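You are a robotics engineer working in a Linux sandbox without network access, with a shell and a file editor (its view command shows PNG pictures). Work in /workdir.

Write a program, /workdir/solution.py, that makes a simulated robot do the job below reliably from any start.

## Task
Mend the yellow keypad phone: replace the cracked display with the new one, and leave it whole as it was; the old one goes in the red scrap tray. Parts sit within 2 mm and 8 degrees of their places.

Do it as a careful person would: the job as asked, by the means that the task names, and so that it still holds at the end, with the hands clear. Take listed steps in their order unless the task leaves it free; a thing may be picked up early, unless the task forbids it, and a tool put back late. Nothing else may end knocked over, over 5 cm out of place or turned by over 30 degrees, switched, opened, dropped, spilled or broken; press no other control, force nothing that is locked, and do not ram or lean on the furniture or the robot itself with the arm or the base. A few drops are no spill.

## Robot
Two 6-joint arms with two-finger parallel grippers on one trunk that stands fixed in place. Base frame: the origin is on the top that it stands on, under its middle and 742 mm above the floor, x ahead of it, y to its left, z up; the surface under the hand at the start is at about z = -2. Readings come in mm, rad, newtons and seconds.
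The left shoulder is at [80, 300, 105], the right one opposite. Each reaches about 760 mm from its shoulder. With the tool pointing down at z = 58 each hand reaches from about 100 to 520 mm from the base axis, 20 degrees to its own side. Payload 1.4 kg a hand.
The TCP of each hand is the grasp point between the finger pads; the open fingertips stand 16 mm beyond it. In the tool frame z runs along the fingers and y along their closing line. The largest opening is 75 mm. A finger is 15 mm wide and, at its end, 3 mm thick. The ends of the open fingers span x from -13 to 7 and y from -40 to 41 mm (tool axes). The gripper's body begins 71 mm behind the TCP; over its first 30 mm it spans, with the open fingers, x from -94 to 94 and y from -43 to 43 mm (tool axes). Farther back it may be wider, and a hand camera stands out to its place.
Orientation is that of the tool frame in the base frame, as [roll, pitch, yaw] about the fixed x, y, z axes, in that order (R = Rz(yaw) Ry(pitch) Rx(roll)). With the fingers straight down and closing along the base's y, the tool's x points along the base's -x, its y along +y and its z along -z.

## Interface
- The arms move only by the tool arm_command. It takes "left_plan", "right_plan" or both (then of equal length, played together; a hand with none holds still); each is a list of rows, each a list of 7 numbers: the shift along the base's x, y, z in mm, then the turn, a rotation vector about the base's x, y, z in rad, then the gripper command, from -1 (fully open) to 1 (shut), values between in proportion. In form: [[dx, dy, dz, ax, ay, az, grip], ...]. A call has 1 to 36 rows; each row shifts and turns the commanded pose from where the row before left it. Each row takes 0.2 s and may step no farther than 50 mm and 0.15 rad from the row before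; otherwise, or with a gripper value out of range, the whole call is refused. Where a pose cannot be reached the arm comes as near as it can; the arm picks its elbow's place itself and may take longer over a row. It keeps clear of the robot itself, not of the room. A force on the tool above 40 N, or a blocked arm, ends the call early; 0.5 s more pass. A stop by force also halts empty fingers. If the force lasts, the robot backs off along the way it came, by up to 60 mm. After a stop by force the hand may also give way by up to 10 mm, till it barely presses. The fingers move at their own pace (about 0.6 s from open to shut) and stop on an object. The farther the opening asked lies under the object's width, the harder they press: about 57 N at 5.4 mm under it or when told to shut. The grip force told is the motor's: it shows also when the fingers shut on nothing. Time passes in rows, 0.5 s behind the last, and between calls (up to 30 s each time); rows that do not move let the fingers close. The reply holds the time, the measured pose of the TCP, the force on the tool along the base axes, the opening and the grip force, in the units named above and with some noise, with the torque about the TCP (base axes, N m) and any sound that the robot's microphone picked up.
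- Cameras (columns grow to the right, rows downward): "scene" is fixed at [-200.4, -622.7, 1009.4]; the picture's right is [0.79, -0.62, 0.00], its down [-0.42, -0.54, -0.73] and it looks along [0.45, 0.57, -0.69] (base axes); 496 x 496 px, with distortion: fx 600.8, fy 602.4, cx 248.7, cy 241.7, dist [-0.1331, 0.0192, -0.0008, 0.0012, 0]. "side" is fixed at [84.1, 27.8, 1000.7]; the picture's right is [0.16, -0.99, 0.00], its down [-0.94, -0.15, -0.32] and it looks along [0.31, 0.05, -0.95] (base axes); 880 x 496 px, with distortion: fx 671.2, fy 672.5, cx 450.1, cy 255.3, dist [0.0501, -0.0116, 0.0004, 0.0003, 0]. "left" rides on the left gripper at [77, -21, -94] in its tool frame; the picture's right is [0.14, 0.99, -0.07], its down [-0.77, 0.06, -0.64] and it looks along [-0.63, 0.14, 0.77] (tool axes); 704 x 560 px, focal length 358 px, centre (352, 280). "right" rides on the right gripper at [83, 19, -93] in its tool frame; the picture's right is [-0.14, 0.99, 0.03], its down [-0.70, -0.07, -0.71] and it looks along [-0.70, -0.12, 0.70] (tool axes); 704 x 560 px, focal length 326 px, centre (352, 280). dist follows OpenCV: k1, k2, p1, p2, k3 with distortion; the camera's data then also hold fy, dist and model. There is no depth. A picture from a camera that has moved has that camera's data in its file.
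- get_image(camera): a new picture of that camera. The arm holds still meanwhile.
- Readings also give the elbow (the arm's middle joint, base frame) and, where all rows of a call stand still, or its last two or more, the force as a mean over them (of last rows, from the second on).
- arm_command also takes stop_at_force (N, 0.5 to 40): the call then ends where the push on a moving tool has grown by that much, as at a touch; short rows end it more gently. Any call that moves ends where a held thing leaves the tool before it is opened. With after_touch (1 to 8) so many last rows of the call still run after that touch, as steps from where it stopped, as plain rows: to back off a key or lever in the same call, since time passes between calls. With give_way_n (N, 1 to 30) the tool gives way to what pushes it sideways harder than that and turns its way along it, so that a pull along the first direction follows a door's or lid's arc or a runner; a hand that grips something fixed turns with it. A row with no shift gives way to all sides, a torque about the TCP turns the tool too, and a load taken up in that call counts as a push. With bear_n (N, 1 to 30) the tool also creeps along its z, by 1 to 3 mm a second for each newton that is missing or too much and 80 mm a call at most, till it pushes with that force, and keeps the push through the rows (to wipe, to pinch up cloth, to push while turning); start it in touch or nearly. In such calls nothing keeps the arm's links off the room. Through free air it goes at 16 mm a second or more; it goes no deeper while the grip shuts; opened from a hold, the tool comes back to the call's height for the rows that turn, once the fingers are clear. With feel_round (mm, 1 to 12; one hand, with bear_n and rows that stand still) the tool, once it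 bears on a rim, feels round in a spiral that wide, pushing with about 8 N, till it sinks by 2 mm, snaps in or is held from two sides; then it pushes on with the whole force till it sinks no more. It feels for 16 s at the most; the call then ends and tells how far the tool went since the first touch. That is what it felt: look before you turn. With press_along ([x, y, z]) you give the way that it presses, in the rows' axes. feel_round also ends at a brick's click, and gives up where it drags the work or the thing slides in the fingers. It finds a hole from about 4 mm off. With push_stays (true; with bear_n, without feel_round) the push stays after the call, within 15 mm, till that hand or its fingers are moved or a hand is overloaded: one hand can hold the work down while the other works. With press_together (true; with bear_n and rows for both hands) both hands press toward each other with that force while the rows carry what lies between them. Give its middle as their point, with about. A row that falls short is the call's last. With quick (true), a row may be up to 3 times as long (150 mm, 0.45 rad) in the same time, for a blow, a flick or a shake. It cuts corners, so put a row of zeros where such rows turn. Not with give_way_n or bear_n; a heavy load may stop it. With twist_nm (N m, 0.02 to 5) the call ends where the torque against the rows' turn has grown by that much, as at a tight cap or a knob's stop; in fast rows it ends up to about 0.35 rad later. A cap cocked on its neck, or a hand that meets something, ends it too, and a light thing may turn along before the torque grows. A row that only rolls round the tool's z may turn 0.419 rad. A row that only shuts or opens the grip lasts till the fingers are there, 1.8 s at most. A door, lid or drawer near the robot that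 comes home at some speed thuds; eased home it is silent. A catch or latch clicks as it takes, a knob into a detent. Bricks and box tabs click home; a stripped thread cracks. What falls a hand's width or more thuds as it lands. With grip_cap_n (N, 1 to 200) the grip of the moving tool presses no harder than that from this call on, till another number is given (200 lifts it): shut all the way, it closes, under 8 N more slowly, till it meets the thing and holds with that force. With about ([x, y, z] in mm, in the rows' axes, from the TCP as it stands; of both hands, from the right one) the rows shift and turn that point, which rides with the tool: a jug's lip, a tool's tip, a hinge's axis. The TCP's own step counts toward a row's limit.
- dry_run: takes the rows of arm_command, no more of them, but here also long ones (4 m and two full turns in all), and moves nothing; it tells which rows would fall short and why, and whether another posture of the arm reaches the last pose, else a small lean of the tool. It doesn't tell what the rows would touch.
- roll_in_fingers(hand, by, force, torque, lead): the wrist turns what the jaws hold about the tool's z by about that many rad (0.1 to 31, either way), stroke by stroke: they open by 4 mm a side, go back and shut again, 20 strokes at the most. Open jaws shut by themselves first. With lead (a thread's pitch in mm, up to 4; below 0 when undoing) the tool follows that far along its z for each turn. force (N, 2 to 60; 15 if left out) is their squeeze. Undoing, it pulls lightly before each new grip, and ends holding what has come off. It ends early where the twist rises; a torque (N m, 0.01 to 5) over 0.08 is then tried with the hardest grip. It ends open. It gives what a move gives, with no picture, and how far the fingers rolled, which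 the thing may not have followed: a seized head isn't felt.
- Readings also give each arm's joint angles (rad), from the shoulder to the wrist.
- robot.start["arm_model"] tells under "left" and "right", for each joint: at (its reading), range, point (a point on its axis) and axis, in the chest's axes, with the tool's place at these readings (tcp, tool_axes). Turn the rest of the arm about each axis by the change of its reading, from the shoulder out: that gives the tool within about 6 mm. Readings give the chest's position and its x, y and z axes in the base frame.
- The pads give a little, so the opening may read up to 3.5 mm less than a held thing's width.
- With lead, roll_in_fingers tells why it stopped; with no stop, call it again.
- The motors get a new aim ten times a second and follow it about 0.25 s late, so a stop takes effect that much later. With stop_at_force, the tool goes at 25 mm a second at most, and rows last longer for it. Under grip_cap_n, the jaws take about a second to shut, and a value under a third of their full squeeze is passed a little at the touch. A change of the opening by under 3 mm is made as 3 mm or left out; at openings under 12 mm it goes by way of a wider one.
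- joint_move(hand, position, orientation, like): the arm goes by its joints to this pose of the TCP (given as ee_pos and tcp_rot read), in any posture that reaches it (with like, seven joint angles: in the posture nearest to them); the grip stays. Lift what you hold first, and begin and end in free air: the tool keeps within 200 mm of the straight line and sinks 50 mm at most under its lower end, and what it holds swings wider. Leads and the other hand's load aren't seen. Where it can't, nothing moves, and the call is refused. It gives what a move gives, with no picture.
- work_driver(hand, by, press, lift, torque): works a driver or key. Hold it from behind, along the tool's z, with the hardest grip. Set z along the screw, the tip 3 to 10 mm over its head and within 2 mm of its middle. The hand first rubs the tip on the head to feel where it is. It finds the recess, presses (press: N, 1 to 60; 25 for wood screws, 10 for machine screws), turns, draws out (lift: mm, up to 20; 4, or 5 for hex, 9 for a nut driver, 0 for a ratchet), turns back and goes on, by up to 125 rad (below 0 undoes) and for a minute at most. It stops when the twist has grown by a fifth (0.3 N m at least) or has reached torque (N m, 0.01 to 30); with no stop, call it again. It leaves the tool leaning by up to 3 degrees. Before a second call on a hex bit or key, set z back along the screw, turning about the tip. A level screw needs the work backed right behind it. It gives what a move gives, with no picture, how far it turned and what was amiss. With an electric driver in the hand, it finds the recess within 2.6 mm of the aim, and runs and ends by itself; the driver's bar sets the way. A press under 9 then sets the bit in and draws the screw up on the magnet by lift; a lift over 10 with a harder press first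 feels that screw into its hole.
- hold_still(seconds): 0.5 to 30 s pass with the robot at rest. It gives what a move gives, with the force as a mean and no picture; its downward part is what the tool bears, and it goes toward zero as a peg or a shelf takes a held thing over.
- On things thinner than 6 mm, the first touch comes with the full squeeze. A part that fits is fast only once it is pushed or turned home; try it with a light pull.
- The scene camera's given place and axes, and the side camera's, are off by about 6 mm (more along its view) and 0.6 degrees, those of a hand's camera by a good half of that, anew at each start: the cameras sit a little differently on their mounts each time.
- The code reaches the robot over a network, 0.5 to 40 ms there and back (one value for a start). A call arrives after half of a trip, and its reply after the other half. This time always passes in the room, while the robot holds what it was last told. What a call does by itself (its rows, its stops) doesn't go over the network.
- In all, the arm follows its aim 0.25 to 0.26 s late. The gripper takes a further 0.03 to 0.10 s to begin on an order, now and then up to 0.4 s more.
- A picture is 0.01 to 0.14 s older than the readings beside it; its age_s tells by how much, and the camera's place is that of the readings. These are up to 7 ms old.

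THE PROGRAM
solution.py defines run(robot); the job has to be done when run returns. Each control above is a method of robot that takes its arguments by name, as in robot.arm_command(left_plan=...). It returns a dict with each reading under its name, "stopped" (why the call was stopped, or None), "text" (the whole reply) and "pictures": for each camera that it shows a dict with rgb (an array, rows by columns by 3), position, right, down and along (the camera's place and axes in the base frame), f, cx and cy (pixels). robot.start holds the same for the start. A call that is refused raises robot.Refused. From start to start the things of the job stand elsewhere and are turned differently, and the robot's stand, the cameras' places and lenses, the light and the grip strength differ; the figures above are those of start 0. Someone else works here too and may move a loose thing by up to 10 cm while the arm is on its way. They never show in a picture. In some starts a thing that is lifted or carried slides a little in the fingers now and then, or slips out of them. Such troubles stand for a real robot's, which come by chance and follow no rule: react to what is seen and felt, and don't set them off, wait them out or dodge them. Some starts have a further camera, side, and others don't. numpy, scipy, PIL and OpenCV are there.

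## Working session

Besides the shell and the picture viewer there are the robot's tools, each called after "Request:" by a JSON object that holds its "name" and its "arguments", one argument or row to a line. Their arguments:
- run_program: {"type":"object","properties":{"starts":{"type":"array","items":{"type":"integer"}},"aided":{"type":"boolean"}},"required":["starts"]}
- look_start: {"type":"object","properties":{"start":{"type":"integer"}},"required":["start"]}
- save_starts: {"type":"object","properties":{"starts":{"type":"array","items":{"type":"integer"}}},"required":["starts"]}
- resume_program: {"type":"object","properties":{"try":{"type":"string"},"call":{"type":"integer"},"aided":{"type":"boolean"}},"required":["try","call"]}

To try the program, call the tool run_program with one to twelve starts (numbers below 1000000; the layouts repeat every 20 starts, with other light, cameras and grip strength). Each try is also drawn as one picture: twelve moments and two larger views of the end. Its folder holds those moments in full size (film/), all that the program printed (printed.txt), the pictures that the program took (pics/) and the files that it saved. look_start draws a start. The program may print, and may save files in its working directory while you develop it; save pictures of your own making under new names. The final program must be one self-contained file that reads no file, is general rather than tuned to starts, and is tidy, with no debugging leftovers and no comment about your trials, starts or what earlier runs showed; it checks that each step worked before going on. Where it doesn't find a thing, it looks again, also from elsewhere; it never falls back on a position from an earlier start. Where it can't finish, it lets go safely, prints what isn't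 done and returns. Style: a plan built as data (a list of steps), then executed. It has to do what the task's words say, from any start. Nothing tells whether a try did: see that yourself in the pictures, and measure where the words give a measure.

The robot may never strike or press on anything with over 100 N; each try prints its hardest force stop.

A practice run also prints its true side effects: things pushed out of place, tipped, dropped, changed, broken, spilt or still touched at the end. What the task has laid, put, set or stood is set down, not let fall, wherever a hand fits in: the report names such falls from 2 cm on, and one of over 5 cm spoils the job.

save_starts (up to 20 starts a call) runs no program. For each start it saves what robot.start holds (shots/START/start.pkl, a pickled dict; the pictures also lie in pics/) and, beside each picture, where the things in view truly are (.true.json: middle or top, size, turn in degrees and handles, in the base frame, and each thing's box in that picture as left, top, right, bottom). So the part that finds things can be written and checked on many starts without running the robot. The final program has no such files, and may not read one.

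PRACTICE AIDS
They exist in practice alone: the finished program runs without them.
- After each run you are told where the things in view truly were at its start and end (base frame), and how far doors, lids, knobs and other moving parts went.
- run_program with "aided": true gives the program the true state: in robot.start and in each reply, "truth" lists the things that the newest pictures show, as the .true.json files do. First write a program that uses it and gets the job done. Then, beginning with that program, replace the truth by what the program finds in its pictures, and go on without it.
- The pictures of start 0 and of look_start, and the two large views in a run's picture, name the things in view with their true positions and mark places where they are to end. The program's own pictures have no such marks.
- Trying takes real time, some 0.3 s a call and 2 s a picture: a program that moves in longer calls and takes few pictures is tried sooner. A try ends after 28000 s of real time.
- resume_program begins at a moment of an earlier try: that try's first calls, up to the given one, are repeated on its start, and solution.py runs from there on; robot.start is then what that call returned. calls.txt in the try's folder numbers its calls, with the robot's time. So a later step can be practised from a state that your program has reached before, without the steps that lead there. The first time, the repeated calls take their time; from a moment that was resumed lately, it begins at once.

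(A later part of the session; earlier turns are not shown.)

```bash
cd /workdir && cat prog/c_vision.py
```

```text
# ---------------------------------------------------------------- vision

# Halves the part of a colour difference that light and shade can explain.
HUE_FIRST = np.eye(3, dtype=np.float32) - np.float32(0.5 / 3)


def tone(rgb):
    """Colour on a scale where differences do not depend on exposure or cast."""
    return np.log(np.asarray(rgb, np.float32) + 12) @ HUE_FIRST


class View:
    """A picture together with the pose of the camera that took it."""

    def __init__(self, picture, camera):
        self.camera = camera
        self.image = cv2.GaussianBlur(np.asarray(picture["rgb"], np.float32), (0, 0), 0.7)
        self.size = np.array(self.image.shape[1::-1])
        self.focal = float(picture["f"])
        self.centre = np.array([picture["cx"], picture["cy"]]) - 0.5

    def project(self, points):
        """Pixels and depths of points."""
        local = apply(inv(self.camera), points)
        depth = np.maximum(local[..., 2], 1)
        return local[..., :2] / depth[..., None] * self.focal + self.centre, depth

    def inside(self, pixels, margin=4):
        return ((pixels > margin) & (pixels < self.size - 1 - margin)).all(axis=-1)

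    def colours(self, pixels):
        return cv2.remap(self.image, pixels.astype(np.float32), None, cv2.INTER_LINEAR,
                         borderMode=cv2.BORDER_REPLICATE)

    def paint(self, solids):
        """Function that tells which solid (counted from 1) is seen at given pixels."""
        labels = np.zeros(self.size[::-1], np.uint8)
        for number, solid in enumerate(solids, 1):
            pixels, depth = self.project(solid.corners)
            if depth.max() > 15:
                fill(labels, pixels, number)

        def seen_at(pixels):
            index = np.clip(np.round(pixels), 0, self.size - 1).astype(int)
            return labels[index[..., 1], index[..., 0]]
        return seen_at

    def ground_plan(self, points, screens):
        """Tones at a grid of points, and which of them are not hidden by the screens."""
        pixels, depth = self.project(points)
        visible = self.inside(pixels) & (depth > 15) & (self.paint(screens)(pixels) == 0)
        visible = cv2.erode(visible.astype(np.uint8), np.ones((3, 3), np.uint8)) > 0
        return tone(self.colours(pixels)), visible


def fill(image, points, value):
    hull = cv2.convexHull(points.astype(np.float32))
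    cv2.fillConvexPoly(image, np.round(hull * 16).astype(np.int32), value, cv2.LINE_8, 4)


def outline(view, scene, spacing=4.0):
    """Visible points on the outlines of the solids that move, with the contrast expected there."""
    scene = sorted(scene, key=lambda solid: solid.layer)
    rows = [np.zeros((0, 7))]
    for number, solid in enumerate(scene, 1):
        if not (solid.moves and solid.weight):
            continue
        pixels, depth = view.project(solid.corners)
        if depth.min() < 15:
            continue
        first = cv2.convexHull(pixels.astype(np.float32), returnPoints=False)[:, 0]
        second = np.roll(first, -1)
        sides = pixels[second] - pixels[first]
        lengths = norm(sides, axis=1) + 1e-9
        run = np.r_[0, np.cumsum(lengths)]
        count = int(np.clip(run[-1] / spacing, 12, 400))
        along = (np.arange(count) + 0.5) * run[-1] / count
        side = np.searchsorted(run, along) - 1
        a, b, share = first[side], second[side], (along - run[side]) / lengths[side]
        share = (share * depth[a] / (share * depth[a] + (1 - share) * depth[b]))[:, None]
        rows.append(np.c_[solid.corners[a] * (1 - share) + solid.corners[b] * share,
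                          sides[side, ::-1] * (1, -1) / lengths[side, None],
                          np.tile((number, solid.weight), (count, 1))])
    rows = np.vstack(rows)
    points, normals, own = rows[:, :3], rows[:, 3:5], rows[:, 5].astype(int)
    pixels = view.project(points)[0]
    seen_at = view.paint(scene)
    deep, within, beside, beyond = (seen_at(pixels + d * normals) for d in (-2.5, -1, 2, 3.5))
    tones = tone([COLOURS["ground"]] + [COLOURS[solid.colour] for solid in scene])
    contrast = tones[beside] - tones[own]
    strength = norm(contrast, axis=1)
    keep = ((deep <= own) & (within == own) & (beside < own) & (beyond < own)
            & view.inside(pixels) & (strength > 0.15))
    return SimpleNamespace(points=points[keep], pixels=pixels[keep], normals=normals[keep],
                           weights=rows[keep, 6], strength=strength[keep], view=view,
                           contrast=contrast[keep] / strength[keep, None])


def edges_nearby(line, reach):
    """Offsets and qualities of the picture's edges along each normal of an outline."""
    steps = np.arange(-reach - 2, reach + 3.0)
    pixels = line.pixels[:, None] + steps[:, None] * line.normals[:, None]
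    tangents = line.normals[:, None, ::-1] * (1, -1)
    profile = sum(line.view.colours(pixels + d * tangents) for d in (-1.3, 0, 1.3)) / 3
    slope = norm(profile[:, 2:] - profile[:, :-2], axis=2)
    before, here, after = slope[:, :-2], slope[:, 1:-1], slope[:, 2:]
    change = tone(profile[:, 4:]) - tone(profile[:, :-4])
    wanted = np.einsum("nkc,nc->nk", change, line.contrast)
    quality = ((here >= before) & (here > after) & (here > 5)) * 1.0
    quality *= np.clip((wanted - 0.04) / np.minimum(0.45 * line.strength[:, None], 0.3), 0, 1)
    quality *= np.clip(2 * wanted / (norm(change, axis=2) + 1e-6) - 0.4, 0, 1)
    fraction = 0.5 * (before - after) / np.minimum(before - 2 * here + after, -1e-6)
    return steps[2:-2] + np.clip(fraction, -0.5, 0.5), quality


def edges_afar(line, reach):
    """Like edges_nearby, from the shift, turn and zoom that suit the whole outline best."""
    tones = tone(cv2.GaussianBlur(line.view.image, (0, 0), 1.3))
    slopes = np.dstack([cv2.Sobel(tones, -1, 1, 0), cv2.Sobel(tones, -1, 0, 1)]) / 8
    spokes = (line.pixels - line.pixels.mean(axis=0)) @ (1, 1j)
    changes = 0.035 * (np.arange(-2, 3) if reach > 30 else np.arange(-1, 2))
    warps = np.array([spokes * (zoom + 1j * turn) for zoom in changes for turn in changes])
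    warps = np.stack([warps.real, warps.imag], axis=-1)
    half, rim = reach // 2, int(np.abs(warps).max() / 2) + 1
    size, pad = 2 * half + 1, 2 * (half + rim)
    slopes = np.pad(slopes, ((pad, pad), (pad, pad), (0, 0)))
    probes = (line.normals[:, :, None] * line.contrast[:, None]).reshape(-1, 6).astype(np.float32)
    corners = np.round(warps / 2).astype(int) + rim
    votes = np.zeros((len(warps), size, size), np.float32)
    for i, (u, v) in enumerate(np.round(line.pixels).astype(int)):
        window = slopes[v:v + 2 * pad + 1:2, u:u + 2 * pad + 1:2]
        vote = np.clip(window @ probes[i] / 0.05 - 0.1, 0, 1) * float(line.weights[i])
        for tally, (column, row) in zip(votes, corners[:, i]):
            tally += vote[row:row + size, column:column + size]
    best, row, column = np.unravel_index(votes.argmax(), votes.shape)
    moves = warps[best] + 2 * (np.array([column, row]) - half)
    return (moves * line.normals).sum(axis=1)[:, None], np.full((len(moves), 1), 1e5)


def fit(sights, pivot, spread, reach=0):
    """Move the solids that move until their outlines lie on the edges in the pictures.

    sights are pairs of a view and a scene; spread tells how far the solids may be
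    expected to shift along and turn about the axes of pivot; reach is the width of
    the first search in pixels.  Gives the moved pivot and the share of the outline found.
    """
    prior = np.diag(np.asarray(spread, float) ** -2)
    stages = [(edges_afar, reach, 6, (1e3,) * 4)] if reach else []
    stages += [(edges_nearby, 7, 4, (6, 4, 3, 2, 2)), (edges_nearby, 4, 4, (2, 1.5, 1.2, 1.2))]
    frame = pivot
    for find_edges, width, spacing, blurs in stages:
        motion, matches = frame @ inv(pivot), []
        for view, scene in sights:
            moved = [placed([s], motion, True)[0] if s.moves else s for s in scene]
            line = outline(view, moved, spacing)
            if len(line.points) < 15:
                return pivot, 0.0
            matches.append((line, apply(inv(frame), line.points), *find_edges(line, width)))
        for blur in blurs:
            matrix, pull, shares = prior.copy(), -prior @ offset(frame, pivot), []
            for line, local, offsets, quality in matches:
                view = line.view
                pixels, depth = view.project(apply(frame, local))
                misses = offsets - ((pixels - line.pixels) * line.normals).sum(axis=1)[:, None]
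                trust = quality / (1 + (misses / blur) ** 2) ** 2
                best = np.arange(len(trust)), trust.argmax(axis=1)
                slope = np.c_[line.normals * view.focal,
                              -(line.normals * (pixels - view.centre)).sum(axis=1)]
                slope = slope / depth[:, None] @ (inv(view.camera) @ frame)[:3, :3]
                slope = np.c_[slope, np.cross(local, slope)]
                weighted = slope.T * trust[best] * line.weights / blur ** 2
                matrix += weighted @ slope
                pull += weighted @ misses[best]
                found = (np.abs(misses[best]) < 1) & (quality[best] > 0.3)
                shares.append(np.average(found, weights=line.weights))
            step = np.linalg.solve(matrix, pull)
            frame = frame @ pose(step[:3], step[3:])
    return frame, float(np.mean(shares))


def fit_lying(view, solids, backdrop, guess, reach):
    """Like fit, for a thing that is taken to lie level unless a tilt suits clearly better."""
    def fit_from(pivot, lean):
        scene = backdrop + placed(solids, pivot, moves=True)
        return fit([(view, scene)], pivot, (12, 12, 8, lean, lean, 0.15), reach)

    level, share = fit_from(levelled(guess), 0.004)
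    if share < 0.93:
        tilted, tilted_share = fit_from(guess, 0.15)
        if tilted_share > share + 0.07:
            return tilted, tilted_share
    return levelled(level), share


def grid(centre, half, cell):
    """Level square grid of points; columns run along x and rows along y."""
    steps = np.arange(-int(half / cell), int(half / cell) + 1) * cell
    x, y = np.meshgrid(steps, steps)
    return np.dstack([x, y, 0 * x]) + centre


def likely_places(view, solids, near, radius, turns, screens, count=3, cell=1.5):
    """Scores and poses, best first, where the colours look like these solids lying level."""
    points = grid(near[:3, 3], radius + np.abs(solids[0].corners).max() + 8, cell)
    image, visible = view.ground_plan(points, screens)
    if not visible.any():
        return []
    visible = visible.astype(np.float32)
    image = (image - image[visible > 0].mean(axis=0)) * visible[..., None]
    channels, energy = cv2.split(image), (image ** 2).sum(axis=2)
    ray = near[:3, 3] - view.camera[:3, 3]

    def sums(values, stencil):
        return cv2.filter2D(values, -1, np.ascontiguousarray(stencil, np.float32),
                            borderType=cv2.BORDER_CONSTANT)

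    solids, scores = sorted(solids, key=lambda solid: solid.layer), []
    tones = tone([COLOURS["ground"]] + [COLOURS[solid.colour] for solid in solids])
    for turn in turns:
        shapes = [apply(pose(turn=(0, 0, heading(near) + turn)), s.corners) for s in solids]
        shapes = [(s[:, :2] - s[:, 2:] * ray[:2] / ray[2]) / cell for s in shapes]
        half = int(np.abs(np.vstack(shapes)).max()) + 5
        labels = np.zeros((2 * half + 1, 2 * half + 1), np.uint8)
        for number, shape in enumerate(shapes, 1):
            fill(labels, shape + half, number)
        mask = cv2.dilate(labels, np.ones((7, 7), np.uint8)) > 0
        model = (tones[labels] - tones[labels[mask]].mean(axis=0)) * mask[..., None]
        area = np.maximum(sums(visible, mask), 1)
        both, of_image = 0, sums(energy, mask)
        of_model = sums(visible, (model ** 2).sum(axis=2))
        for channel, wanted in zip(channels, cv2.split(model)):
            image_sum, model_sum = sums(channel, mask), sums(visible, wanted)
            both += sums(channel, wanted) - image_sum * model_sum / area
            of_image -= image_sum ** 2 / area
            of_model -= model_sum ** 2 / area
        of_model = np.maximum(of_model, 0.6 * (model ** 2).sum())
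        scores.append(both / np.sqrt(np.maximum(of_image, 0.1 * of_model) * of_model))
    best, which, places = np.max(scores, axis=0), np.argmax(scores, axis=0), []
    best[norm(points - near[:3, 3], axis=2) > radius] = 0
    for _ in range(count):
        peak = np.unravel_index(best.argmax(), best.shape)
        frame = pose(points[peak], (0, 0, heading(near) + turns[which[peak]]))
        places.append((float(best[peak]), frame))
        best[norm(points - points[peak], axis=2) < 42] = 0
    return places


class TableMap:
    """Where the table was bare when it was last seen."""
    CELL = 3.0

    def __init__(self, view, jig):
        self.points = grid(jig[:3, 3], 330, self.CELL)
        self.bare = np.zeros(self.points.shape[:2], bool)
        around_jig = apply(jig, slab(-100, 100, 60, 0, 0, 25))[None]
        pixels = view.project(around_jig)[0]
        self.colour = np.median(tone(view.colours(pixels))[view.inside(pixels)], axis=0)

    def update(self, view, screens):
        tones, visible = view.ground_plan(self.points, screens)
        visible &= norm(self.points - view.camera[:3, 3], axis=2) < 340
        change = cv2.blur(tones, (3, 3)) - self.colour
        hue_change = change - change.mean(axis=2, keepdims=True)
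        alike = (norm(hue_change, axis=2) < 0.16) & (norm(change, axis=2) < 0.6)
        self.bare[visible] = alike[visible]

    def is_bare(self, frame, half_length, half_width):
        x, y = np.meshgrid(np.linspace(-1, 1, 25) * half_length,
                           np.linspace(-1, 1, 17) * half_width)
        cells = (apply(frame, np.dstack([x, y, 0 * x])) - self.points[0, 0]) / self.CELL
        cells = np.clip(np.round(cells), 0, len(self.bare) - 1).astype(int)
        return self.bare[cells[..., 1], cells[..., 0]].mean() > 0.985
```

```bash
cd /workdir && cat prog/d_arm.py
```

```text
# ---------------------------------------------------------------- arm

HAND_IN_TOOL = pose((1.4, 0, 15.8), np.diag([-1.0, 1.0, -1.0]))
FULL_OPENING = 75.0
STIFFNESS = np.array([80, 80, 80, 10, 10, 10]) * 1e3    # of the joints, N mm per rad
LEAST_BEND, STEADY_BEND = 0.5, 0.85     # of the elbow; a straighter one is not exact
SWAY = np.array([1, 1, -1, 1, 1, 1])    # neighbouring joints sway against each other


class Arm:
    """The left arm, in terms of hand poses as its motors read them.

    The joints are soft and stick.  On long moves their aims therefore run ahead by
    what friction takes, and on exact ones they sway by just enough to break loose.
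    """

    def __init__(self, robot):
        self.robot = robot
        model = robot.start["arm_model"]["left"]
        chest = np.array(robot.start["chest position"])
        self.used = [i for i, (low, high) in enumerate(model["range"]) if high > low]
        self.zero = np.array(model["at"])[self.used]
        self.limits = np.array(model["range"])[self.used].T
        self.pivots = np.array(model["point"])[self.used] + chest
        self.axes = [axis / norm(axis) for axis in np.array(model["axis"])[self.used]]
        self.rest = pose_from_axes(model["tcp"] + chest, model["tool_axes"]) @ HAND_IN_TOOL
        self.base = pose(self.pivots[0])
        self.sounds = ""
        self.sag = np.zeros(6)
        self.width = FULL_OPENING
        self.read(robot.start)
        self.goal = self.commanded = self.pose

    def read(self, reply):
        turn = Rotation.from_euler("xyz", reply["left_tcp_rot"]).as_matrix()
        self.pose = pose(reply["left_ee_pos"], turn) @ HAND_IN_TOOL
        self.joints = np.array(reply["left_joint angles"])[self.used]
        self.opening = reply["left_opening"]
        self.sounds += str(reply.get("heard", ""))

    def forward(self, joints):
        """Hand pose and Jacobian at these joint angles."""
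        frame, axes, pivots = np.eye(4), [], []
        for axis, pivot, angle in zip(self.axes, self.pivots, joints - self.zero):
            axes.append(frame[:3, :3] @ axis)
            pivots.append(apply(frame, pivot))
            frame = frame @ pose(pivot, axis * angle) @ pose(-pivot)
        frame = frame @ self.rest
        return frame, np.c_[np.cross(axes, frame[:3, 3] - pivots), axes].T

    def inverse(self, goal, joints=None):
        joints = self.joints if joints is None else joints
        for _ in range(40):
            frame, jacobian = self.forward(joints)
            step = np.linalg.lstsq(jacobian, difference(goal, frame), rcond=None)[0]
            if np.abs(step).max() < 1e-5:
                return joints
            joints = joints + step * min(1, 0.25 / np.abs(step).max())
            joints[2] = max(joints[2], self.limits[0, 2])
        raise Mishap("a place is out of reach")

    def reaches(self, goal, bend=LEAST_BEND):
        """Whether the pose leaves play in every joint and keeps the elbow bent."""
        try:
            joints = self.inverse(goal)
        except Mishap:
            return False
        return joints[2] > bend and np.all(np.abs(joints - self.limits.mean(axis=0))
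                                           < np.ptp(self.limits, axis=0) / 2 - 0.06)

    def leaned(self, goal, bend=LEAST_BEND):
        """The pose with the fingers pointed outward by as little as it takes to reach it."""
        for share in np.linspace(0, 1, 21):
            frame = goal @ pose(turn=(0, -0.6 * share, 0))
            if self.reaches(frame, bend + (LEAST_BEND - bend) * share ** 2):
                return frame
        raise Mishap("a place is out of reach")

    def bearing(self, frame):
        return np.arctan2(*(frame - self.base)[1::-1, 3])

    def friction(self, frame):
        """How far each joint's aim must lead before the joint moves."""
        shoulder = np.clip(4 + 0.09 * distance(frame, self.base), 19, 43)
        return np.array([15, shoulder, 23, 28, 25, 20]) / 1000

    def give(self):
        """Joint offsets that make the hand pull upward by 1 N, and their height in mm."""
        upward = self.forward(self.joints)[1][2]
        return upward / STIFFNESS, upward @ (upward / STIFFNESS)

    def path(self, goal, pace):
        """Poses and joint angles on an arc round the base, from the last goal to this one."""
        start, whole = self.goal, difference(goal, self.goal)
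        count = int(max(norm(whole[:3]), 250 * norm(whole[3:])) / pace) + 1
        polar = [(distance(f, self.base), self.bearing(f)) for f in (start, goal)]
        joints, way = self.joints, []
        for i, (radius, angle) in enumerate(np.linspace(*polar, count + 1)):
            frame = shifted(start, whole * i / count)
            frame[:2, 3] = self.base[:2, 3] + radius * np.array([np.cos(angle), np.sin(angle)])
            joints = self.inverse(frame, joints)
            way.append((frame, joints))
        self.goal = goal
        return way

    def play(self, aims, **options):
        rows, to_tool = [], inv(HAND_IN_TOOL)
        for aim in aims:
            aim = np.clip(aim + self.sag, self.limits[0] + 0.025, self.limits[1] - 0.025)
            frame = self.forward(aim)[0]
            step = difference(frame @ to_tool, self.commanded @ to_tool)
            count = int(max(norm(step[:3]) / 49, norm(step[3:]) / 0.148)) + 1
            rows += [[*map(float, step / count), self.grip_value()]] * count
            self.commanded = frame
        for first in range(0, len(rows), 36):
            self.send(rows[first:first + 36], **options)

    def send(self, rows, **options):
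        reply = self.robot.arm_command(left_plan=rows, **options)
        self.read(reply)
        if reply["stopped"]:
            self.goal = self.commanded = self.pose
            raise Mishap(f"the arm stopped ({reply['stopped']})")

    def grip_value(self):
        return float(1 - 2 * self.width / FULL_OPENING)

    def grip(self, width, squeeze=200):
        self.width = min(width, FULL_OPENING)
        self.send([[0, 0, 0, 0, 0, 0, self.grip_value()]], grip_cap_n=squeeze)

    def travel(self, goal, pace=14):
        way = self.path(goal, pace)
        aims = [joints + 0.85 * self.friction(frame) * np.tanh((joints - before) / 5e-4)
                for (_, before), (frame, joints) in zip(way, way[1:])]
        self.play(aims + [aims[-1], aims[-1], way[-1][1]])

    def ease(self, goal, swing=(1.0, 1.0), strokes=2, pull=0.0, pace=2.5):
        """Creep to a pose, swaying, and sway on there; pull is an upward force to end with."""
        aims = [joints for _, joints in self.path(goal, pace)[1:]]
        swings = np.r_[np.ones(len(aims)), np.linspace(*swing, strokes)]
        swings *= (-1) ** np.arange(len(swings), 0, -1)
        aims = np.array(aims + [aims[-1]] * strokes) + pull * self.give()[0]
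        swayed = aims + np.outer(swings, SWAY * self.friction(goal))
        self.play([*np.repeat(swayed, 2, axis=0), aims[-1]])

    def tug(self, start, force, swing):
        """Pull upward on something that keeps the hand at the pose `start`."""
        aim = self.inverse(start) + force * self.give()[0]
        strokes = (-swing, -swing, swing, swing, 0) if swing else (0, 0)
        self.play(aim + np.outer(strokes, SWAY * self.friction(start)))

    def settle(self, goal, tolerance=1.5):
        """Come to rest at a pose in free air, and learn how the joints sag there."""
        for gain in (0.6, 0.4, *[0.25] * 6):
            self.ease(goal, swing=(1.15, 0.8), strokes=6)
            miss = self.inverse(goal) - self.inverse(self.pose)
            self.sag = np.clip(self.sag + gain * miss, -0.03, 0.03)
            if np.all(np.abs(offset(self.pose, goal)[:3]) < tolerance):
                return
```

```bash
cd /workdir && sed -n 1,370p prog/e_work.py
```

```text
# ---------------------------------------------------------------- seeing

# Places in the jig's frame from where the bench round it is overlooked.
OUTLOOKS = [(10, 130), (-70, 110), (-150, 40), (-150, -130), (-70, -130), (10, -120)]
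ALL_ROUND = np.radians(np.arange(-180, 180, 10))


class Bench:
    """What is known about the things on the bench and the hand's true place among them."""

    def __init__(self, robot):
        self.robot = robot
        self.arm = Arm(robot)
        picture = self.picture()
        camera = pose_from_axes(picture["position"],
                                [picture[axis] for axis in ("right", "down", "along")])
        self.mounting = inv(self.arm.pose) @ camera     # the camera in the hand frame
        self.bias = np.zeros(6)                         # of the arm's readings
        self.parts = {part.name: part for part in phone_parts()}
        self.jig = Thing("jig", JIG, pose=pose())
        self.tray = Thing("scrap tray", TRAY, rests_at=4)
        self.ribs = []
        self.table = None
        self.held = None
        self.hold = None                                # the held part in the hand frame
        self.latched = True                             # the phone in its jig

    def bias_axes(self, frame):
        """The readings' tilt turns with the arm's base, their roll lies along the fingers."""
        return np.c_[pose(turn=(0, 0, self.arm.bearing(frame)))[:3, :2], frame[:3, 2]]

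    def error(self, reading):
        return np.r_[self.bias[:3], self.bias_axes(reading) @ self.bias[3:]]

    @property
    def hand(self):
        return shifted(self.arm.pose, self.error(self.arm.pose))

    def reading(self, hand):
        """What the arm reads when the hand truly has this pose."""
        return shifted(hand, -self.error(shifted(hand, -self.error(hand))))

    def learn_hand(self, hand):
        error = difference(hand, self.arm.pose)
        self.bias = np.r_[error[:3], np.linalg.solve(self.bias_axes(self.arm.pose), error[3:])]

    def rescale(self, factor):
        """Correct the size of the phone, and with it the distance from which it is seen."""
        for thing in [self.jig, *self.parts.values()]:
            thing.scale *= factor
        sight_line = (self.hand @ self.mounting - self.jig.pose)[:3, 3]
        self.learn_hand(pose((factor - 1) * sight_line) @ self.hand)

    def seat(self, part):
        return self.jig.pose @ pose(np.multiply(part.origin, part.scale))

    def where(self, thing):
        if thing is self.held:
            return self.hand @ self.hold
        return self.seat(thing) if thing.seated else thing.pose

    def phone(self):
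        return [self.jig] + [part for part in self.parts.values() if part.seated]

    def solids(self, things, moves=False):
        return [solid for thing in things if thing
                for solid in placed(thing.solids, self.where(thing), moves)]

    def screens(self):
        """What travels with the camera and hides a part of its view."""
        return placed(hand_model(self.arm.opening), self.hand) + self.solids([self.held])

    def known(self):
        return [thing for thing in (self.jig, self.tray, *self.parts.values())
                if self.where(thing) is not None]

    def backdrop(self, *without):
        """Everything that may be in a picture, but for some things."""
        others = [thing for thing in self.known() if thing not in without]
        return self.solids(others) + placed(hand_model(self.arm.opening), self.hand)

    def picture(self):
        return self.robot.get_image(camera="left")["pictures"]["left"]

    def look(self):
        return View(self.picture(), self.hand @ self.mounting)

    def sights(self, view, things):
        return [(view, self.backdrop(*things) + self.solids(things, moves=True))]

    def sight_jig(self, view, things):
        """Correct the hand's pose by where the jig and what it holds appear."""
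        hand, sights = self.hand, self.sights(view, things)
        for reach, needed in ((24, 0.75), (70, 0.55)):
            moved, share = fit(sights, hand, (6, 6, 6, 0.015, 0.015, 0.02), reach)
            if share > needed:
                self.learn_hand(hand @ inv(moved) @ hand)
                view.camera = self.hand @ self.mounting
                return
        raise Mishap("the jig was not recognised")

    def track(self, view, part):
        """Correct the pose of a held or loose part; tells whether it was seen."""
        guess = self.where(part)
        for reach, needed in ((16, 0.8), (60, 0.62)):
            if part is self.held:
                found, share = fit(self.sights(view, [part]), guess,
                                   (2, 0.4, 1.5, 0.01, 0.05, 0.01), reach)
            else:
                found, share = fit_lying(view, part.solids, self.backdrop(part), guess, reach)
            if share > needed:
                if part is self.held:
                    self.hold = inv(self.hand) @ found
                part.pose = found
                return True
        return False

    def see(self, part=None):
        """Take a picture, and bring the hand's pose and that of the part up to date."""
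        view = self.look()
        if distance(self.hand, self.jig.pose) < 65:
            self.sight_jig(view, self.phone())
        if part and not part.seated and not self.track(view, part):
            raise Mishap(f"the {part.name} is not where it was")

    def in_sight(self, view, height):
        """Middle of what a view shows at some height above the table, turned like the jig."""
        camera = view.camera[:3, 3]
        ray = apply(self.hand, (-15, 0, 0)) - camera
        point = camera + ray * (self.jig.pose[2, 3] + height - camera[2]) / ray[2]
        return pose(point, self.jig.pose[:3, :3])

    def recognise(self, view, solids, backdrop, heights):
        """Pose and share of outline found of the best match for the solids anywhere in view."""
        results = [(None, 0.0)]
        for height in heights:
            near = self.in_sight(view, height)
            for score, guess in likely_places(view, solids, near, 170, ALL_ROUND, self.screens()):
                for guess in (guess, reversed_ends(guess)) if score > 0.3 else ():
                    found, share = fit_lying(view, solids, backdrop, guess, 40)
                    if tilt(found) < 0.7 and abs(found[2, 3] - near[2, 3]) < 40:
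                        results.append((found, share))
        return max(results, key=lambda result: result[1])

    def spot(self, view, thing):
        """Search a whole picture for the tray or a loose part; gives a score if it is found."""
        if thing is self.tray:
            turns = np.radians(np.arange(-45, 45, 9))
            places = likely_places(view, thing.solids, self.in_sight(view, thing.rests_at), 170,
                                   turns, self.screens() + self.solids(self.phone()), 1, cell=4)
            score, found = places[0] if places else (0.0, None)
        else:
            found, score = self.recognise(view, thing.solids, self.backdrop(thing),
                                          (2, 14, 30) if thing.fallen else (6,))
        if score < (0.55 if thing is self.tray else 0.68):
            return 0.0
        thing.pose = found
        return score

    def spot_ribs(self, view, near, radius):
        """Scores and poses of the parts mat's ribs round a place."""
        screens = self.screens() + self.solids(self.known())
        turns = np.radians(np.arange(-30, 31, 3))
        places = likely_places(view, RIB, near, radius, turns, screens, count=6, cell=1.2)
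        return [place for place in places if place[0] > 0.48]


# ---------------------------------------------------------------- handling

CLOSE = np.array([1.6, 1.6, 2.5, 0.035, 0.035, 0.03])
EXACT = np.array([1.0, 1.0, 1.8, 0.02, 0.02, 0.012])


class Handler(Bench):
    """Taking, carrying, pressing and setting down."""

    def phone_height(self):
        return max(solid.corners[:, 2].max() for solid in self.solids(self.phone()))

    def clear_height(self):
        """Height of the hand at which it passes over the phone; loads are carried low."""
        top = max(self.phone_height(), self.jig.pose[2, 3] + 34 * self.jig.scale)
        if not self.held:
            return top + 16
        lowest = min(solid.corners[:, 2].min() for solid in self.solids([self.held]))
        return top + 7 + max(0, self.hand[2, 3] - lowest)

    def is_roomy(self, hand):
        """Whether the hand and its camera keep away from the robot's own body."""
        camera = hand @ self.mounting
        return (distance(camera, self.arm.base) > 105 and distance(camera, pose()) > 60
                and distance(hand, self.arm.base) > 150)

    def travel(self, goal):
        self.arm.travel(self.arm.leaned(self.reading(goal)))

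    def go(self, goal):
        """Move to a pose, keeping above whatever lies between."""
        if distance(self.hand, goal) > 12:
            height = self.clear_height()
            for corner in (self.hand, goal):
                if corner[2, 3] < height - 2:
                    self.travel(at_height(corner, height))
        self.travel(goal)

    def rise(self, height):
        self.arm.ease(self.arm.leaned(raised(self.arm.pose, height)), pace=4)

    def outlook(self, frame):
        """A place near this one from where to look round."""
        radius = distance(frame, self.arm.base)
        outward = np.r_[(frame - self.arm.base)[:2, 3] / radius, 0]
        frame = pose(outward * (np.clip(radius, 195, 370) - radius)) @ frame
        while not self.is_roomy(frame) or frame[0, 3] < 130:
            frame = pose((10, 0, 0)) @ frame
        return at_height(frame, self.clear_height() if self.held else self.jig.pose[2, 3] + 95)

    def search(self, thing):
        """Look for a thing from round its last place, and then all over the bench."""
        frames = [self.jig.pose @ pose((x, y, 0)) for x, y in OUTLOOKS]
        if thing.pose is not None:
            last = pose(thing.pose[:3, 3], self.jig.pose[:3, :3])
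            frames[:0] = [last @ pose((x, y, 0))
                          for x, y in ((-50, 0), (-60, 60), (-60, -60), (-120, 0))]
        for frame in frames:
            self.go(self.outlook(frame))
            if self.spot(self.look(), thing):
                return
        raise Mishap(f"the {thing.name} was not found")

    def approach(self, thing):
        """Come to stand over the tray or a loose part, wherever it has got to."""
        if thing.pose is None:
            self.search(thing)
        for _ in range(4):
            expected = thing.pose
            short = np.clip(distance(expected, self.arm.base) - 420, 0, 40)
            self.go(at_height(levelled(expected) @ pose((-short, 0, 0)), self.clear_height()))
            view = self.look()
            if not (thing is not self.tray and self.track(view, thing) or self.spot(view, thing)):
                self.search(thing)
            elif distance(thing.pose, expected) < 15:
                return
        raise Mishap(f"the {thing.name} does not stay in sight")

    def align(self, goal, part, tolerance):
        """Bring the hand to goal(), which changes with what is seen; tells whether it got there."""
        for _ in range(6):
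            self.arm.settle(self.reading(goal()), 0.8 * tolerance[:3])
            self.see(part)
            if np.all(np.abs(offset(self.hand, goal())) < tolerance):
                return True
        return False

    def lower(self, goal):
        """Go down toward a pose until something bears the hand, and rest lightly there."""
        goal = self.reading(goal)
        for depth in (3.5, 7, 10.5, 14, 17.5):
            self.arm.ease(raised(goal, -depth), swing=(1.1, 1.0), strokes=4, pace=1.6)
            if self.arm.pose[2, 3] > goal[2, 3] - depth + 2.5:
                self.arm.ease(at_height(goal, self.arm.pose[2, 3] - 1), swing=(1.0, 0.8))
                return
        raise Mishap("nothing was felt under the hand")

    def press(self):
        """Push down harder and harder; tells whether a catch was heard to snap."""
        rest = self.arm.goal
        for force in range(8, 33, 4):
            if "snap" in self.arm.sounds:
                break
            self.arm.ease(rest, pull=-force)
        self.arm.ease(at_height(rest, self.arm.pose[2, 3]))
        return "snap" in self.arm.sounds

    def span(self, part):
        """Opening at which the fingers pass a part; round a display they stay over the deck."""
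        in_phone = distance(self.where(part), self.seat(part)) < 10
        return 2 * part.extent[1] + (6 if in_phone and "display" in part.name else 12)

    def feels(self, part):
        return -3 < self.arm.opening - 2 * part.extent[1] < 1.3

    def holds_well(self, part, slack=1.0):
        """Whether the part sits in the fingers so that it can be put into its seat."""
        x, _, z, *turn = offset(inv(self.hold), part.grip)
        return max(abs(x) / 5, abs(z) / part.leeway, norm(turn) / 0.15) < slack

    def grip_for(self, part):
        """The hand's pose in the part's frame, and whether it can be taken up exactly.

        Where it cannot, or need not be, the fingers simply go as deep as they get.
        """
        def leaned(grip, frame, bend):
            above = self.reading(raised(frame @ grip, 14))
            return grip @ inv(above) @ self.arm.leaned(above, bend)

        fine = leaned(part.grip, self.seat(part), LEAST_BEND)
        far = distance(self.where(part), self.seat(part)) > 30
        grip = leaned(fine, self.where(part), STEADY_BEND if far else LEAST_BEND)
        if tilt(grip) > tilt(fine) + 0.07:
            return at_height(grip, -2.5), False
        if part.name == "cracked display" or (
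                part.fallen and (part.handle[2] < 0 or tilt(part.pose) > 0.1)):
            return at_height(grip, -1.6), False
        return grip, True

    def take(self, part):
        """Get a part into the fingers and clear of what it lay on."""
        if self.held is not part:
            self.grasp(part)
            self.lift(part)
        if self.may_be_caught(part, within=30):
            self.require_parted(part)
        self.see(part)

    def may_be_caught(self, part, within=5):
        return part.snaps and not part.load and distance(self.where(part), self.seat(part)) < within

    def grasp(self, part):
        self.arm.grip(self.span(part))
        if not part.seated:
            self.approach(part)
        grip, exact = self.grip_for(part)
        if abs(self.arm.width - self.span(part)) > 3:
            self.arm.grip(self.span(part))
        clearance = part.extent[2] - grip[2, 3] + (7 if exact else 9)
        self.go(raised(self.where(part) @ grip, clearance + 5))
        if not self.align(lambda: self.where(part) @ raised(grip, clearance), part, CLOSE):
            raise Mishap(f"the hand does not come to rest over the {part.name}")
        tolerance = np.r_[1.5, 1.5, 0.55 * part.leeway, CLOSE[3:]]
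        if not exact:
            self.arm.ease(self.reading(self.where(part) @ grip), swing=(1.1, 0.9), strokes=4)
        elif not self.align(lambda: self.where(part) @ grip, part, tolerance):
            raise Mishap(f"the fingers do not come to rest beside the {part.name}")
        self.arm.grip(0, part.squeeze)
        if not self.feels(part):
            part.pose, part.seated = self.where(part), False
            raise Mishap(f"the fingers missed the {part.name}")
        self.see(part)
        self.hold, self.held = inv(self.hand) @ self.where(part), part
        part.seated = part.fallen = False

    def unsnap(self, part):
        """Pull a little harder each time, so that only the weakest catch opens."""
        start, self.arm.sounds = self.arm.pose, ""
        for force in np.geomspace(4, 36, 30):
            self.arm.tug(start, force, part.rocking)
            if "pop" in self.arm.sounds or self.arm.pose[2, 3] > start[2, 3] + 5:
                self.latched &= self.arm.sounds.count("pop") < 2
                return
        raise Mishap(f"the {part.name} does not come off")

    def lift(self, part):
        start = self.arm.pose
        if self.may_be_caught(part):
            self.unsnap(part)
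        self.arm.goal = self.arm.pose
        height = max(start[2, 3] + part.entry + 5, self.arm.pose[2, 3] - 10)
        self.arm.ease(self.arm.leaned(at_height(start, height)), pace=3)
        if not self.feels(part):
            raise Mishap(f"the {part.name} slipped")

    def require_parted(self, part):
        """Check that the rest of the phone has stayed in the jig under the lifted part."""
        if part.name == "cover":
            self.travel(self.seat(part) @ pose((25, 0, part.entry + 6)) @ inv(self.hold))
        rest, spread = self.phone()[1:], (1, 1, 2, 0.01, 0.02, 0.01)
        for _ in range(4):
            view = self.look()
            self.sight_jig(view, [self.jig])
```

```bash
cd /workdir && sed -n 370,720p prog/e_work.py; cat prog/z_debug.py
```

```text
            self.sight_jig(view, [self.jig])
            self.track(view, part)
            stayed = fit(self.sights(view, rest), self.seat(part), spread)[1]
            if stayed > 0.6:
                return
            self.attach(part, rest)
            if fit(self.sights(view, [part]), self.where(part), spread)[1] > max(0.7, stayed + 0.5):
                self.latched = False
                raise Mishap("the phone has come out of the jig")
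            self.attach(part, [])
            self.rise(3)

    def attach(self, part, load):
        """Note which parts hang on this one; those that no longer do are in their seats."""
        for piece in (*part.load, *load):
            piece.pose, piece.seated = None, piece not in load
        part.load = tuple(load)

    def release(self):
        part = self.held
        part.pose, self.held = self.where(part), None
        self.arm.grip(self.span(part))
        self.rise(part.extent[2] - offset(self.hand, part.pose)[2] + 7)

    def set_down(self, spot):
        """Lower the held part onto a spot, let go, and see that it lies there."""
        part, goal = self.held, spot @ inv(self.hold)
        above = self.reading(raised(goal, 14))
        goal = goal @ inv(above) @ self.arm.leaned(above)
        self.go(raised(goal, 18))
        self.arm.settle(self.reading(raised(goal, 12)))
        self.lower(goal)
        self.release()
        self.see(part)

    def effort(self, spot):
        """How far a spot is to carry to, and how awkward for the arm."""
        radius = distance(spot, self.arm.base)
        return distance(spot, self.jig.pose) + 2 * max(radius - 340, 220 - radius, 0)

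    def usable(self, hand):
        return self.is_roomy(hand) and self.arm.reaches(self.reading(raised(hand, 25)))

    def board_rib(self):
        """The rib kept for the board, which is too thin to be taken off the table again."""
        ribs = [rib for rib in self.ribs if self.usable(rib.pose)]
        if not ribs:
            raise Mishap("no rib of the parts mat was found in reach")
        return min(ribs, key=lambda rib: self.effort(rib.pose))

    def is_free(self, part, rib, spot):
        """Whether the part and the fingers fit on a spot, on a rib or else on the bare table."""
        taken = [(other.pose, other.extent) for other in self.known()
                 if other is not part and not other.seated]
        taken.append((self.board_rib().pose, self.parts["board"].extent))
        if not rib:
            taken += [(other.pose, MAT_ROUND_RIB) for other in self.ribs]
        room = part.extent[:2] + ((7, 12) if rib else (14, 22))
        return (all(np.any(np.abs(offset(spot, frame)[:2]) > room + extent[:2])
                    for frame, extent in taken)
                and (bool(rib) or self.table.is_bare(spot, *room)))

    def free_place(self, part):
        """A rib (or None for the bare table) and the spot on it where the held part can lie."""
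        if part.name == "board":
            return self.board_rib(), self.board_rib().pose
        places = [(rib, rib.pose @ pose((x, 0, 0))) for rib in self.ribs for x in part.rib_places]
        places += [(None, self.jig.pose @ pose((x, y, 0)))
                   for x in range(-210, 31, 10) for y in range(-130, 191, 10)]
        places.sort(key=lambda place: self.effort(place[1]) + (90 if place[0] else 0))
        for rib, spot in places:
            if self.is_free(part, rib, spot) and self.usable(spot @ inv(self.hold)):
                return rib, spot
        raise Mishap(f"there is no room for the {part.name}")

    def put_aside(self, part):
        """Lay the held part on a free place, after a look that the place is still there."""
        for _ in range(5):
            rib, spot = self.free_place(part)
            beside = spot @ pose((-15, 50 if rib else 0, 0)) @ inv(self.hold)
            self.go(at_height(beside, self.clear_height()))
            view = self.look()
            self.track(view, part)
            if rib:
                found = self.spot_ribs(view, rib.pose, 25)
                if found:
                    spot, rib.pose = found[0][1] @ inv(rib.pose) @ spot, found[0][1]
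                    return self.set_down(spot)
                self.look_round()
            else:
                self.table.update(view, self.screens())
                if self.is_free(part, None, spot):
                    return self.set_down(spot)
        raise Mishap(f"no place stays free for the {part.name}")

    def look_round(self, wanted=()):
        """Map the bare table and the mat's ribs, and keep the best sighting of wanted things."""
        ribs, best = [], {thing: (0.0, thing.pose) for thing in wanted}
        for x, y in OUTLOOKS:
            self.go(self.outlook(self.jig.pose @ pose((x, y, 0))))
            view = self.look()
            self.table.update(view, self.screens())
            ribs += self.spot_ribs(view, self.in_sight(view, 11), 130)
            for thing in wanted:
                if best[thing][0] < 0.9 and (score := self.spot(view, thing)) > best[thing][0]:
                    best[thing] = score, thing.pose
                thing.pose = best[thing][1]
        self.ribs = []
        for _, frame in sorted(ribs, key=lambda rib: -rib[0]):
            in_row = any(50 < distance(frame, other) < 95 and abs(offset(other, frame)[5]) < 0.07
                         for _, other in ribs)
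            if in_row and all(distance(frame, rib.pose) > 50 for rib in self.ribs):
                self.ribs.append(Thing("rib", RIB, pose=frame))

    def hover(self, part, lean=pose()):
        """Hold a part just above its seat; one that sits askew is laid down and taken anew."""
        def goal():
            return raised(self.seat(part) @ lean @ inv(self.hold), part.entry)

        for _ in range(4):
            self.take(part)
            if part.load or self.holds_well(part):
                self.go(raised(goal(), 6))
                self.see(part)
                if not self.align(goal, part, EXACT):
                    raise Mishap(f"the {part.name} does not come to rest over its seat")
                if part.load or self.holds_well(part, slack=1.3):
                    self.arm.sounds = ""
                    return
            self.put_aside(part)
        raise Mishap(f"the {part.name} does not sit well in the fingers")

    def coax(self, part, tolerance, aside=pose()):
        """Slide the held part, which rests on the phone, until it is seen right over its seat."""
        for _ in range(5):
            self.see(part)
            miss = difference(self.seat(part) @ aside, self.where(part))
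            if norm(miss[:2]) < tolerance:
                return
            self.arm.ease(shifted(self.arm.goal, miss * (1, 1, 0, 0, 0, 1)), (1.1, 0.8), 4)

    def put_in(self, part, tolerance, aside=pose()):
        self.hover(part, aside)
        self.lower(self.seat(part) @ aside @ inv(self.hold))
        self.coax(part, tolerance, aside)

    def require_fit(self, part, sideways, height, angle):
        """Check that the part, as last seen, is no farther than this from its seat."""
        error = offset(self.where(part), self.seat(part))
        if norm(error[:2]) > sideways or error[2] > height or norm(error[3:]) > angle:
            raise Mishap(f"the {part.name} is not in its seat")

    def leave_seated(self, part, *limits):
        self.release()
        self.see(part)
        self.require_fit(part, *limits)
        part.seated = True

    def touch_phone(self):
        """Rest the fingertips on the middle of the phone; gives the pose of its top."""
        top = at_height(self.jig.pose, self.phone_height())
        self.arm.grip(16)
        self.go(raised(top, 18))
        self.align(lambda: raised(top, 12), None, CLOSE)
        self.lower(top)
        return top

    def secure_phone(self):
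        """If the phone has come out of the jig's catch, put it back and press it home."""
        for part in self.parts.values():
            if part.load:
                self.put_in(part, 0.6)
                self.leave_seated(part, 2.0, 3.0, 0.08)
                self.attach(part, [])
        if not self.latched and not self.held:
            self.touch_phone()
            self.arm.sounds = ""
            if self.press():
                self.arm.sounds = ""
                self.press()
            self.rise(16)
            self.latched = True

    def recover(self):
        """Take stock after a mishap and get clear of whatever the hand touches."""
        self.arm.goal = self.arm.pose
        self.arm.ease(self.arm.pose)
        part = self.held
        if part and not self.feels(part):
            part.pose, part.fallen, self.held = self.where(part), True, None
        if not self.held and self.arm.opening > 20:
            self.arm.grip(max(self.arm.width, self.arm.opening + 8))
        self.rise(np.clip(self.clear_height() - self.hand[2, 3], 0, 16))


# ---------------------------------------------------------------- the job

class Job(Handler):
    """The steps of PLAN.  Each one checks its result and can be begun again after a mishap."""

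    def calibrate(self, _):
        """Find the camera's place on the hand from the fingers' outlines at several openings."""
        self.travel(self.arm.base @ pose((200, -95, 45)))
        sights = []
        for width in (15, 35, 55, FULL_OPENING):
            self.arm.grip(width)
            fingers = placed(hand_model(self.arm.opening), pose(), moves=True)
            sights.append((View(self.picture(), self.mounting), fingers))
        moved, share = fit(sights, self.mounting, (3, 3, 5, 0.002, 0.002, 0.002), 40)
        if share < 0.45:
            raise Mishap("the fingers were not recognised")
        self.mounting = self.mounting @ inv(moved) @ self.mounting

    def find_phone(self):
        solids = placed(self.solids(self.phone()), inv(self.jig.pose))
        for x, y in ((200, -95), (260, -160), (150, -160), (200, 20), (290, -60), (200, -250)):
            self.travel(self.arm.base @ pose((x, y, 45)))
            found, share = self.recognise(self.look(), solids, self.screens(), (0,))
            if share > 0.7:
                self.jig.pose = levelled(found)
                self.learn_hand(self.jig.pose @ inv(found) @ self.hand)
                return
        raise Mishap("the phone was not found")

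    def measure(self, _):
        """Find the phone; get its heading from the arm's moves and its size from a touch."""
        self.find_phone()
        seen, read = [], []
        for x, y in ((-40, 0), (-10, 35), (25, 0), (-10, -35)):
            self.travel(self.jig.pose @ pose((x, y, 72)))
            self.see()
            seen.append(offset(self.hand, self.jig.pose)[:2] @ (1, 1j))
            read.append(self.arm.pose[:2, 3] @ (1, 1j))
        stretch = np.polyfit(seen, read, 1)[0]
        if not 0.8 < abs(stretch) * self.jig.scale < 1.25:
            raise Mishap("what was taken for the phone has the wrong size")
        self.rescale(abs(stretch))
        hand, axes = inv(self.jig.pose) @ self.hand, pose(turn=(0, 0, np.angle(stretch)))
        self.jig.pose = pose((self.arm.pose - axes @ hand)[:3, 3]) @ axes
        self.learn_hand(self.jig.pose @ hand)

        top = self.touch_phone()
        self.see()
        camera_height = (self.hand @ self.mounting - top)[2, 3]
        tips = apply(self.hand, slab(-5.6, 5.6, 9, 0, 0))[:, 2].min() - top[2, 3]
        self.rescale(1 - tips / camera_height)
        self.rise(16)
        self.arm.grip(FULL_OPENING)
        self.table = TableMap(self.look(), self.jig.pose)

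    def survey(self, _):
        wanted = [self.tray, self.parts["new display"]]
        self.look_round(wanted)
        for thing in wanted:
            if thing.pose is None:
                self.search(thing)
        self.board_rib()

    def park(self, part):
        self.secure_phone()
        self.take(part)
        self.put_aside(part)

    def in_tray(self, part):
        """Whether a loose part lies with all its corners within the tray's rim."""
        if part.seated or part is self.held:
            return False
        corners = apply(inv(self.tray.pose) @ part.pose, part.solids[0].corners)
        return np.abs(corners[:, :2]).max() < 49 and corners[:, 2].max() < 14

    def scrap(self, part):
        if not (part.seated or part is self.held):
            self.approach(part)
        if not self.in_tray(part):
            self.take(part)
            self.approach(self.tray)
            self.set_down(self.tray.pose)
        self.approach(self.tray)
        self.see(part)
        if not self.in_tray(part):
            raise Mishap(f"the {part.name} is not in the tray")

    def lay_in(self, part):
        """Put a display into its shallow pocket: one corner first, which finds the pocket's own."""
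        corner = part.extent * (-1, 1, 0)

        def tipped(x, y, z, share):
            turn = share * np.radians([-2.5, -3, 0])
            return pose(corner + (x, y, z), turn) @ pose(-corner)

        self.hover(part, tipped(2.5, -2.5, 0, 1))
        sink = -0.6 - 1.2 * self.arm.give()[1]
        for frame, swing in ((tipped(2.5, -2.5, sink, 1), 1.0), (tipped(-6, 8, sink, 1), 1.0),
                             (tipped(-6, 8, sink, 0), 1.0), (tipped(0, 0, sink, 0), 0.7)):
            self.arm.ease(self.reading(self.seat(part) @ frame @ inv(self.hold)),
                          swing=(1.0, swing), strokes=4, pace=1.6)
        self.coax(part, 0.55)
        self.leave_seated(part, 1.0, 0.8, 0.04)

    def mount(self, part):
        """Lower the board onto the pins of its posts."""
        self.put_in(part, 0.55)
        self.leave_seated(part, 1.0, 1.0, 0.04)

    def snap_on(self, part):
        """Press a part into its catch; those at the ends keep a little away from the cradle."""
        self.put_in(part, 0.9, aside=pose((0.012 * part.origin[0], 0, 0)))
        self.require_fit(part, 1.6, 2.7, 0.1)
        snapped = self.press()
        self.leave_seated(part, 1.5, 1.5 if snapped else 0.4, 0.08)

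    def withdraw(self):
        """Put down what is still held and take the hand away from the work."""
        if self.held:
            try:
                self.put_aside(self.held)
            except Mishap:
                self.recover()
        if self.held:
            self.lower(raised(self.hand, -12))
            self.release()
        self.go(self.outlook(self.hand @ pose((-40, 0, 0))))


def attempt(job, title, action):
    """Do one step, beginning again after each mishap; tells whether it got done."""
    for count in range(ATTEMPTS):
        try:
            if count:
                job.recover()
            action()
            return True
        except (Mishap, job.robot.Refused) as mishap:
            print(f"{title}: {mishap}")
    return False


def run(robot):
    job = Job(robot)
    steps = list(PLAN)
    while steps:
        verb, name = steps[0]
        if not attempt(job, f"{verb} {name}", lambda: getattr(job, verb)(job.parts.get(name))):
            break
        steps.pop(0)
    attempt(job, "withdraw", job.withdraw)
    if steps:
        print("Not done:", ", ".join(" ".join(step) for step in steps))
    else:
        print("The phone is mended and the cracked display lies in the tray.")


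# ================================================================ development only
import pickle as _pickle, traceback as _tb, time as _time
np.set_printoptions(precision=2, suppress=True, linewidth=200)
class _Logged:
    def __init__(s, robot):
        s._r = robot; s.start = robot.start; s.Refused = robot.Refused; s.log = [('start', {}, s._slim(robot.start))]; s.n = 0; s.t = 0; s.truth = {}
    def _slim(s, r):
        return {k: (v if k != 'pictures' else {c: {a: b for a, b in q.items() if a != 'rgb'} for c, q in v.items()}) for k, v in r.items()}
    def __getattr__(s, n):
        f = getattr(s._r, n)
        def g(**k):
            r = f(**k); s.log.append((n, k, s._slim(r))); s.n += 1; s.t = r.get('time', s.t)
            if r.get('heard') or r.get('stopped'): _say('   HEARD', r.get('heard'), r.get('stopped'), r.get('left_contact_force'))
            return r
        return g
    def note(s, **k): s.log.append(('note', k, {}))
_L = []; _S = {}
def _say(*a): _L.append('%3d %4.0f ' % (_S['robot'].n, _S['robot'].t) + ' '.join(str(x) for x in a))
def _deg(d): return np.r_[d[:3], np.degrees(d[3:])]
def _wrap(owner, name, after=None, before=None):
    f = owner[name] if isinstance(owner, dict) else getattr(owner, name)
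    def g(*a, **k):
        if before: before(*a, **k)
        r = f(*a, **k)
        if after: after(r, *a, **k)
        return r
    if isinstance(owner, dict): owner[name] = g
    else: setattr(owner, name, g)
def _state(j):
    return dict(bias=j.bias.copy(), mounting=j.mounting, read=j.arm.pose, opening=j.arm.opening, held=j.held and j.held.name, hold=j.hold,
                things={t.name: (t.pose, t.seated, t.fallen, t.scale) for t in [j.jig, j.tray, *j.parts.values()]}, ribs=[r.pose for r in j.ribs])
def _nm(a): return [getattr(x, 'name', '') for x in a if hasattr(x, 'name')]
_wrap(globals(), 'fit', after=lambda r, *a, **k: _S.setdefault('q', []).append(round(r[1], 2)))
_wrap(Bench, 'look', after=lambda r, j: (j.robot.note(tag='look', n=j.robot.n, **_state(j)), _S.pop('q', 0)))
def _saw(r, j, part=None):
    x = ''
    if part is not None and part is j.held: x = 'hold %s' % _deg(offset(inv(j.hold), np.eye(4)))
    elif part is not None: x = 'hand-part %s' % _deg(offset(j.hand, j.where(part)))
    else: x = 'hand %s bias %s' % (_deg(offset(j.hand, j.jig.pose)), _deg(j.bias))
    if part is not None and not part.seated and distance(j.where(part), j.seat(part)) < 15: x += ' seat %s' % _deg(offset(j.where(part), j.seat(part)))
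    _say('    see', _S.pop('q', ''), x)
_wrap(Bench, 'see', after=_saw)
_wrap(Bench, 'rescale', after=lambda r, j, f: _say('  scale', round(j.jig.scale, 4)))
_wrap(Bench, 'spot', after=lambda r, j, v, t: _say('  spot', t.name, round(r, 2), _S.pop('q', ''), _deg(offset(t.pose, np.eye(4))) if r else ''))
_wrap(Bench, 'spot_ribs', after=lambda r, *a: _say('  ribs', [(round(s, 2), *np.round(f[:2, 3]).tolist(), round(np.degrees(heading(f)))) for s, f in r]))
_wrap(Bench, 'track', after=lambda r, j, v, t: r or _say('  LOST', t.name, _S.get('q')))
_wrap(Arm, 'settle', after=lambda r, a, g, *x: _say('      settle', _deg(difference(a.pose, g)), 'sag', a.sag * 1000))
_wrap(Arm, 'travel', after=lambda r, a, g, **k: _say('      travel', np.round(g[:3, 3]), round(np.degrees(tilt(g))), _deg(difference(a.pose, g))))
_wrap(Arm, 'grip', after=lambda r, a, w, *x: _say('      grip', round(w, 1), a.opening))
_wrap(Handler, 'lower', after=lambda r, j, g: _say('    lowered', _deg(offset(j.hand, g))))
_wrap(Handler, 'free_place', after=lambda r, j, p: _say('  place', 'rib' if r[0] else 'table', np.round(offset(r[1], j.jig.pose)[:2])))
_wrap(Handler, 'require_fit', before=lambda j, p, *a: _say('  misfit', p.name, 'held' if j.held else 'free', _deg(offset(j.where(p), j.seat(p)))))
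_wrap(Handler, 'unsnap', before=lambda j, p: _S.update(n0=j.robot.n), after=lambda r, j, p: _say('  unsnap', p.name, j.robot.n - _S['n0'], j.robot.log[-2][2].get('left_contact_force'), j.robot.log[-2][2].get('left_wrist_torque'), j.arm.sounds))
_wrap(Handler, 'require_parted', after=lambda r, j, p: _say('  parted', _S.pop('q', '')))
_wrap(Job, 'survey', after=lambda r, j, _: j.robot.note(tag='map', bare=j.table.bare))
for _n in 'grasp lift release set_down hover press recover search approach'.split(): _wrap(Handler, _n, before=lambda j, *a, _n=_n, **k: _say(' ', _n, *_nm(a)))
for _n in {v for v, _ in PLAN}: _wrap(Job, _n, before=lambda j, *a, _n=_n: _say('==', _n, *_nm(a)))
_wrap(Mishap, '__init__', before=lambda e, m: 'out of reach' in m or _say('!! MISHAP', m, _S.get('q', '')))
_run = run
def run(robot):
    _S['robot'] = robot = _Logged(robot)
    try: _run(robot)
    except Exception: _say(_tb.format_exc()); print(_tb.format_exc()[-600:])
    finally:
        _pickle.dump(robot.log, open('log.pkl', 'wb')); open('debug.txt', 'w').write('\n'.join(_L) + '\n')
```

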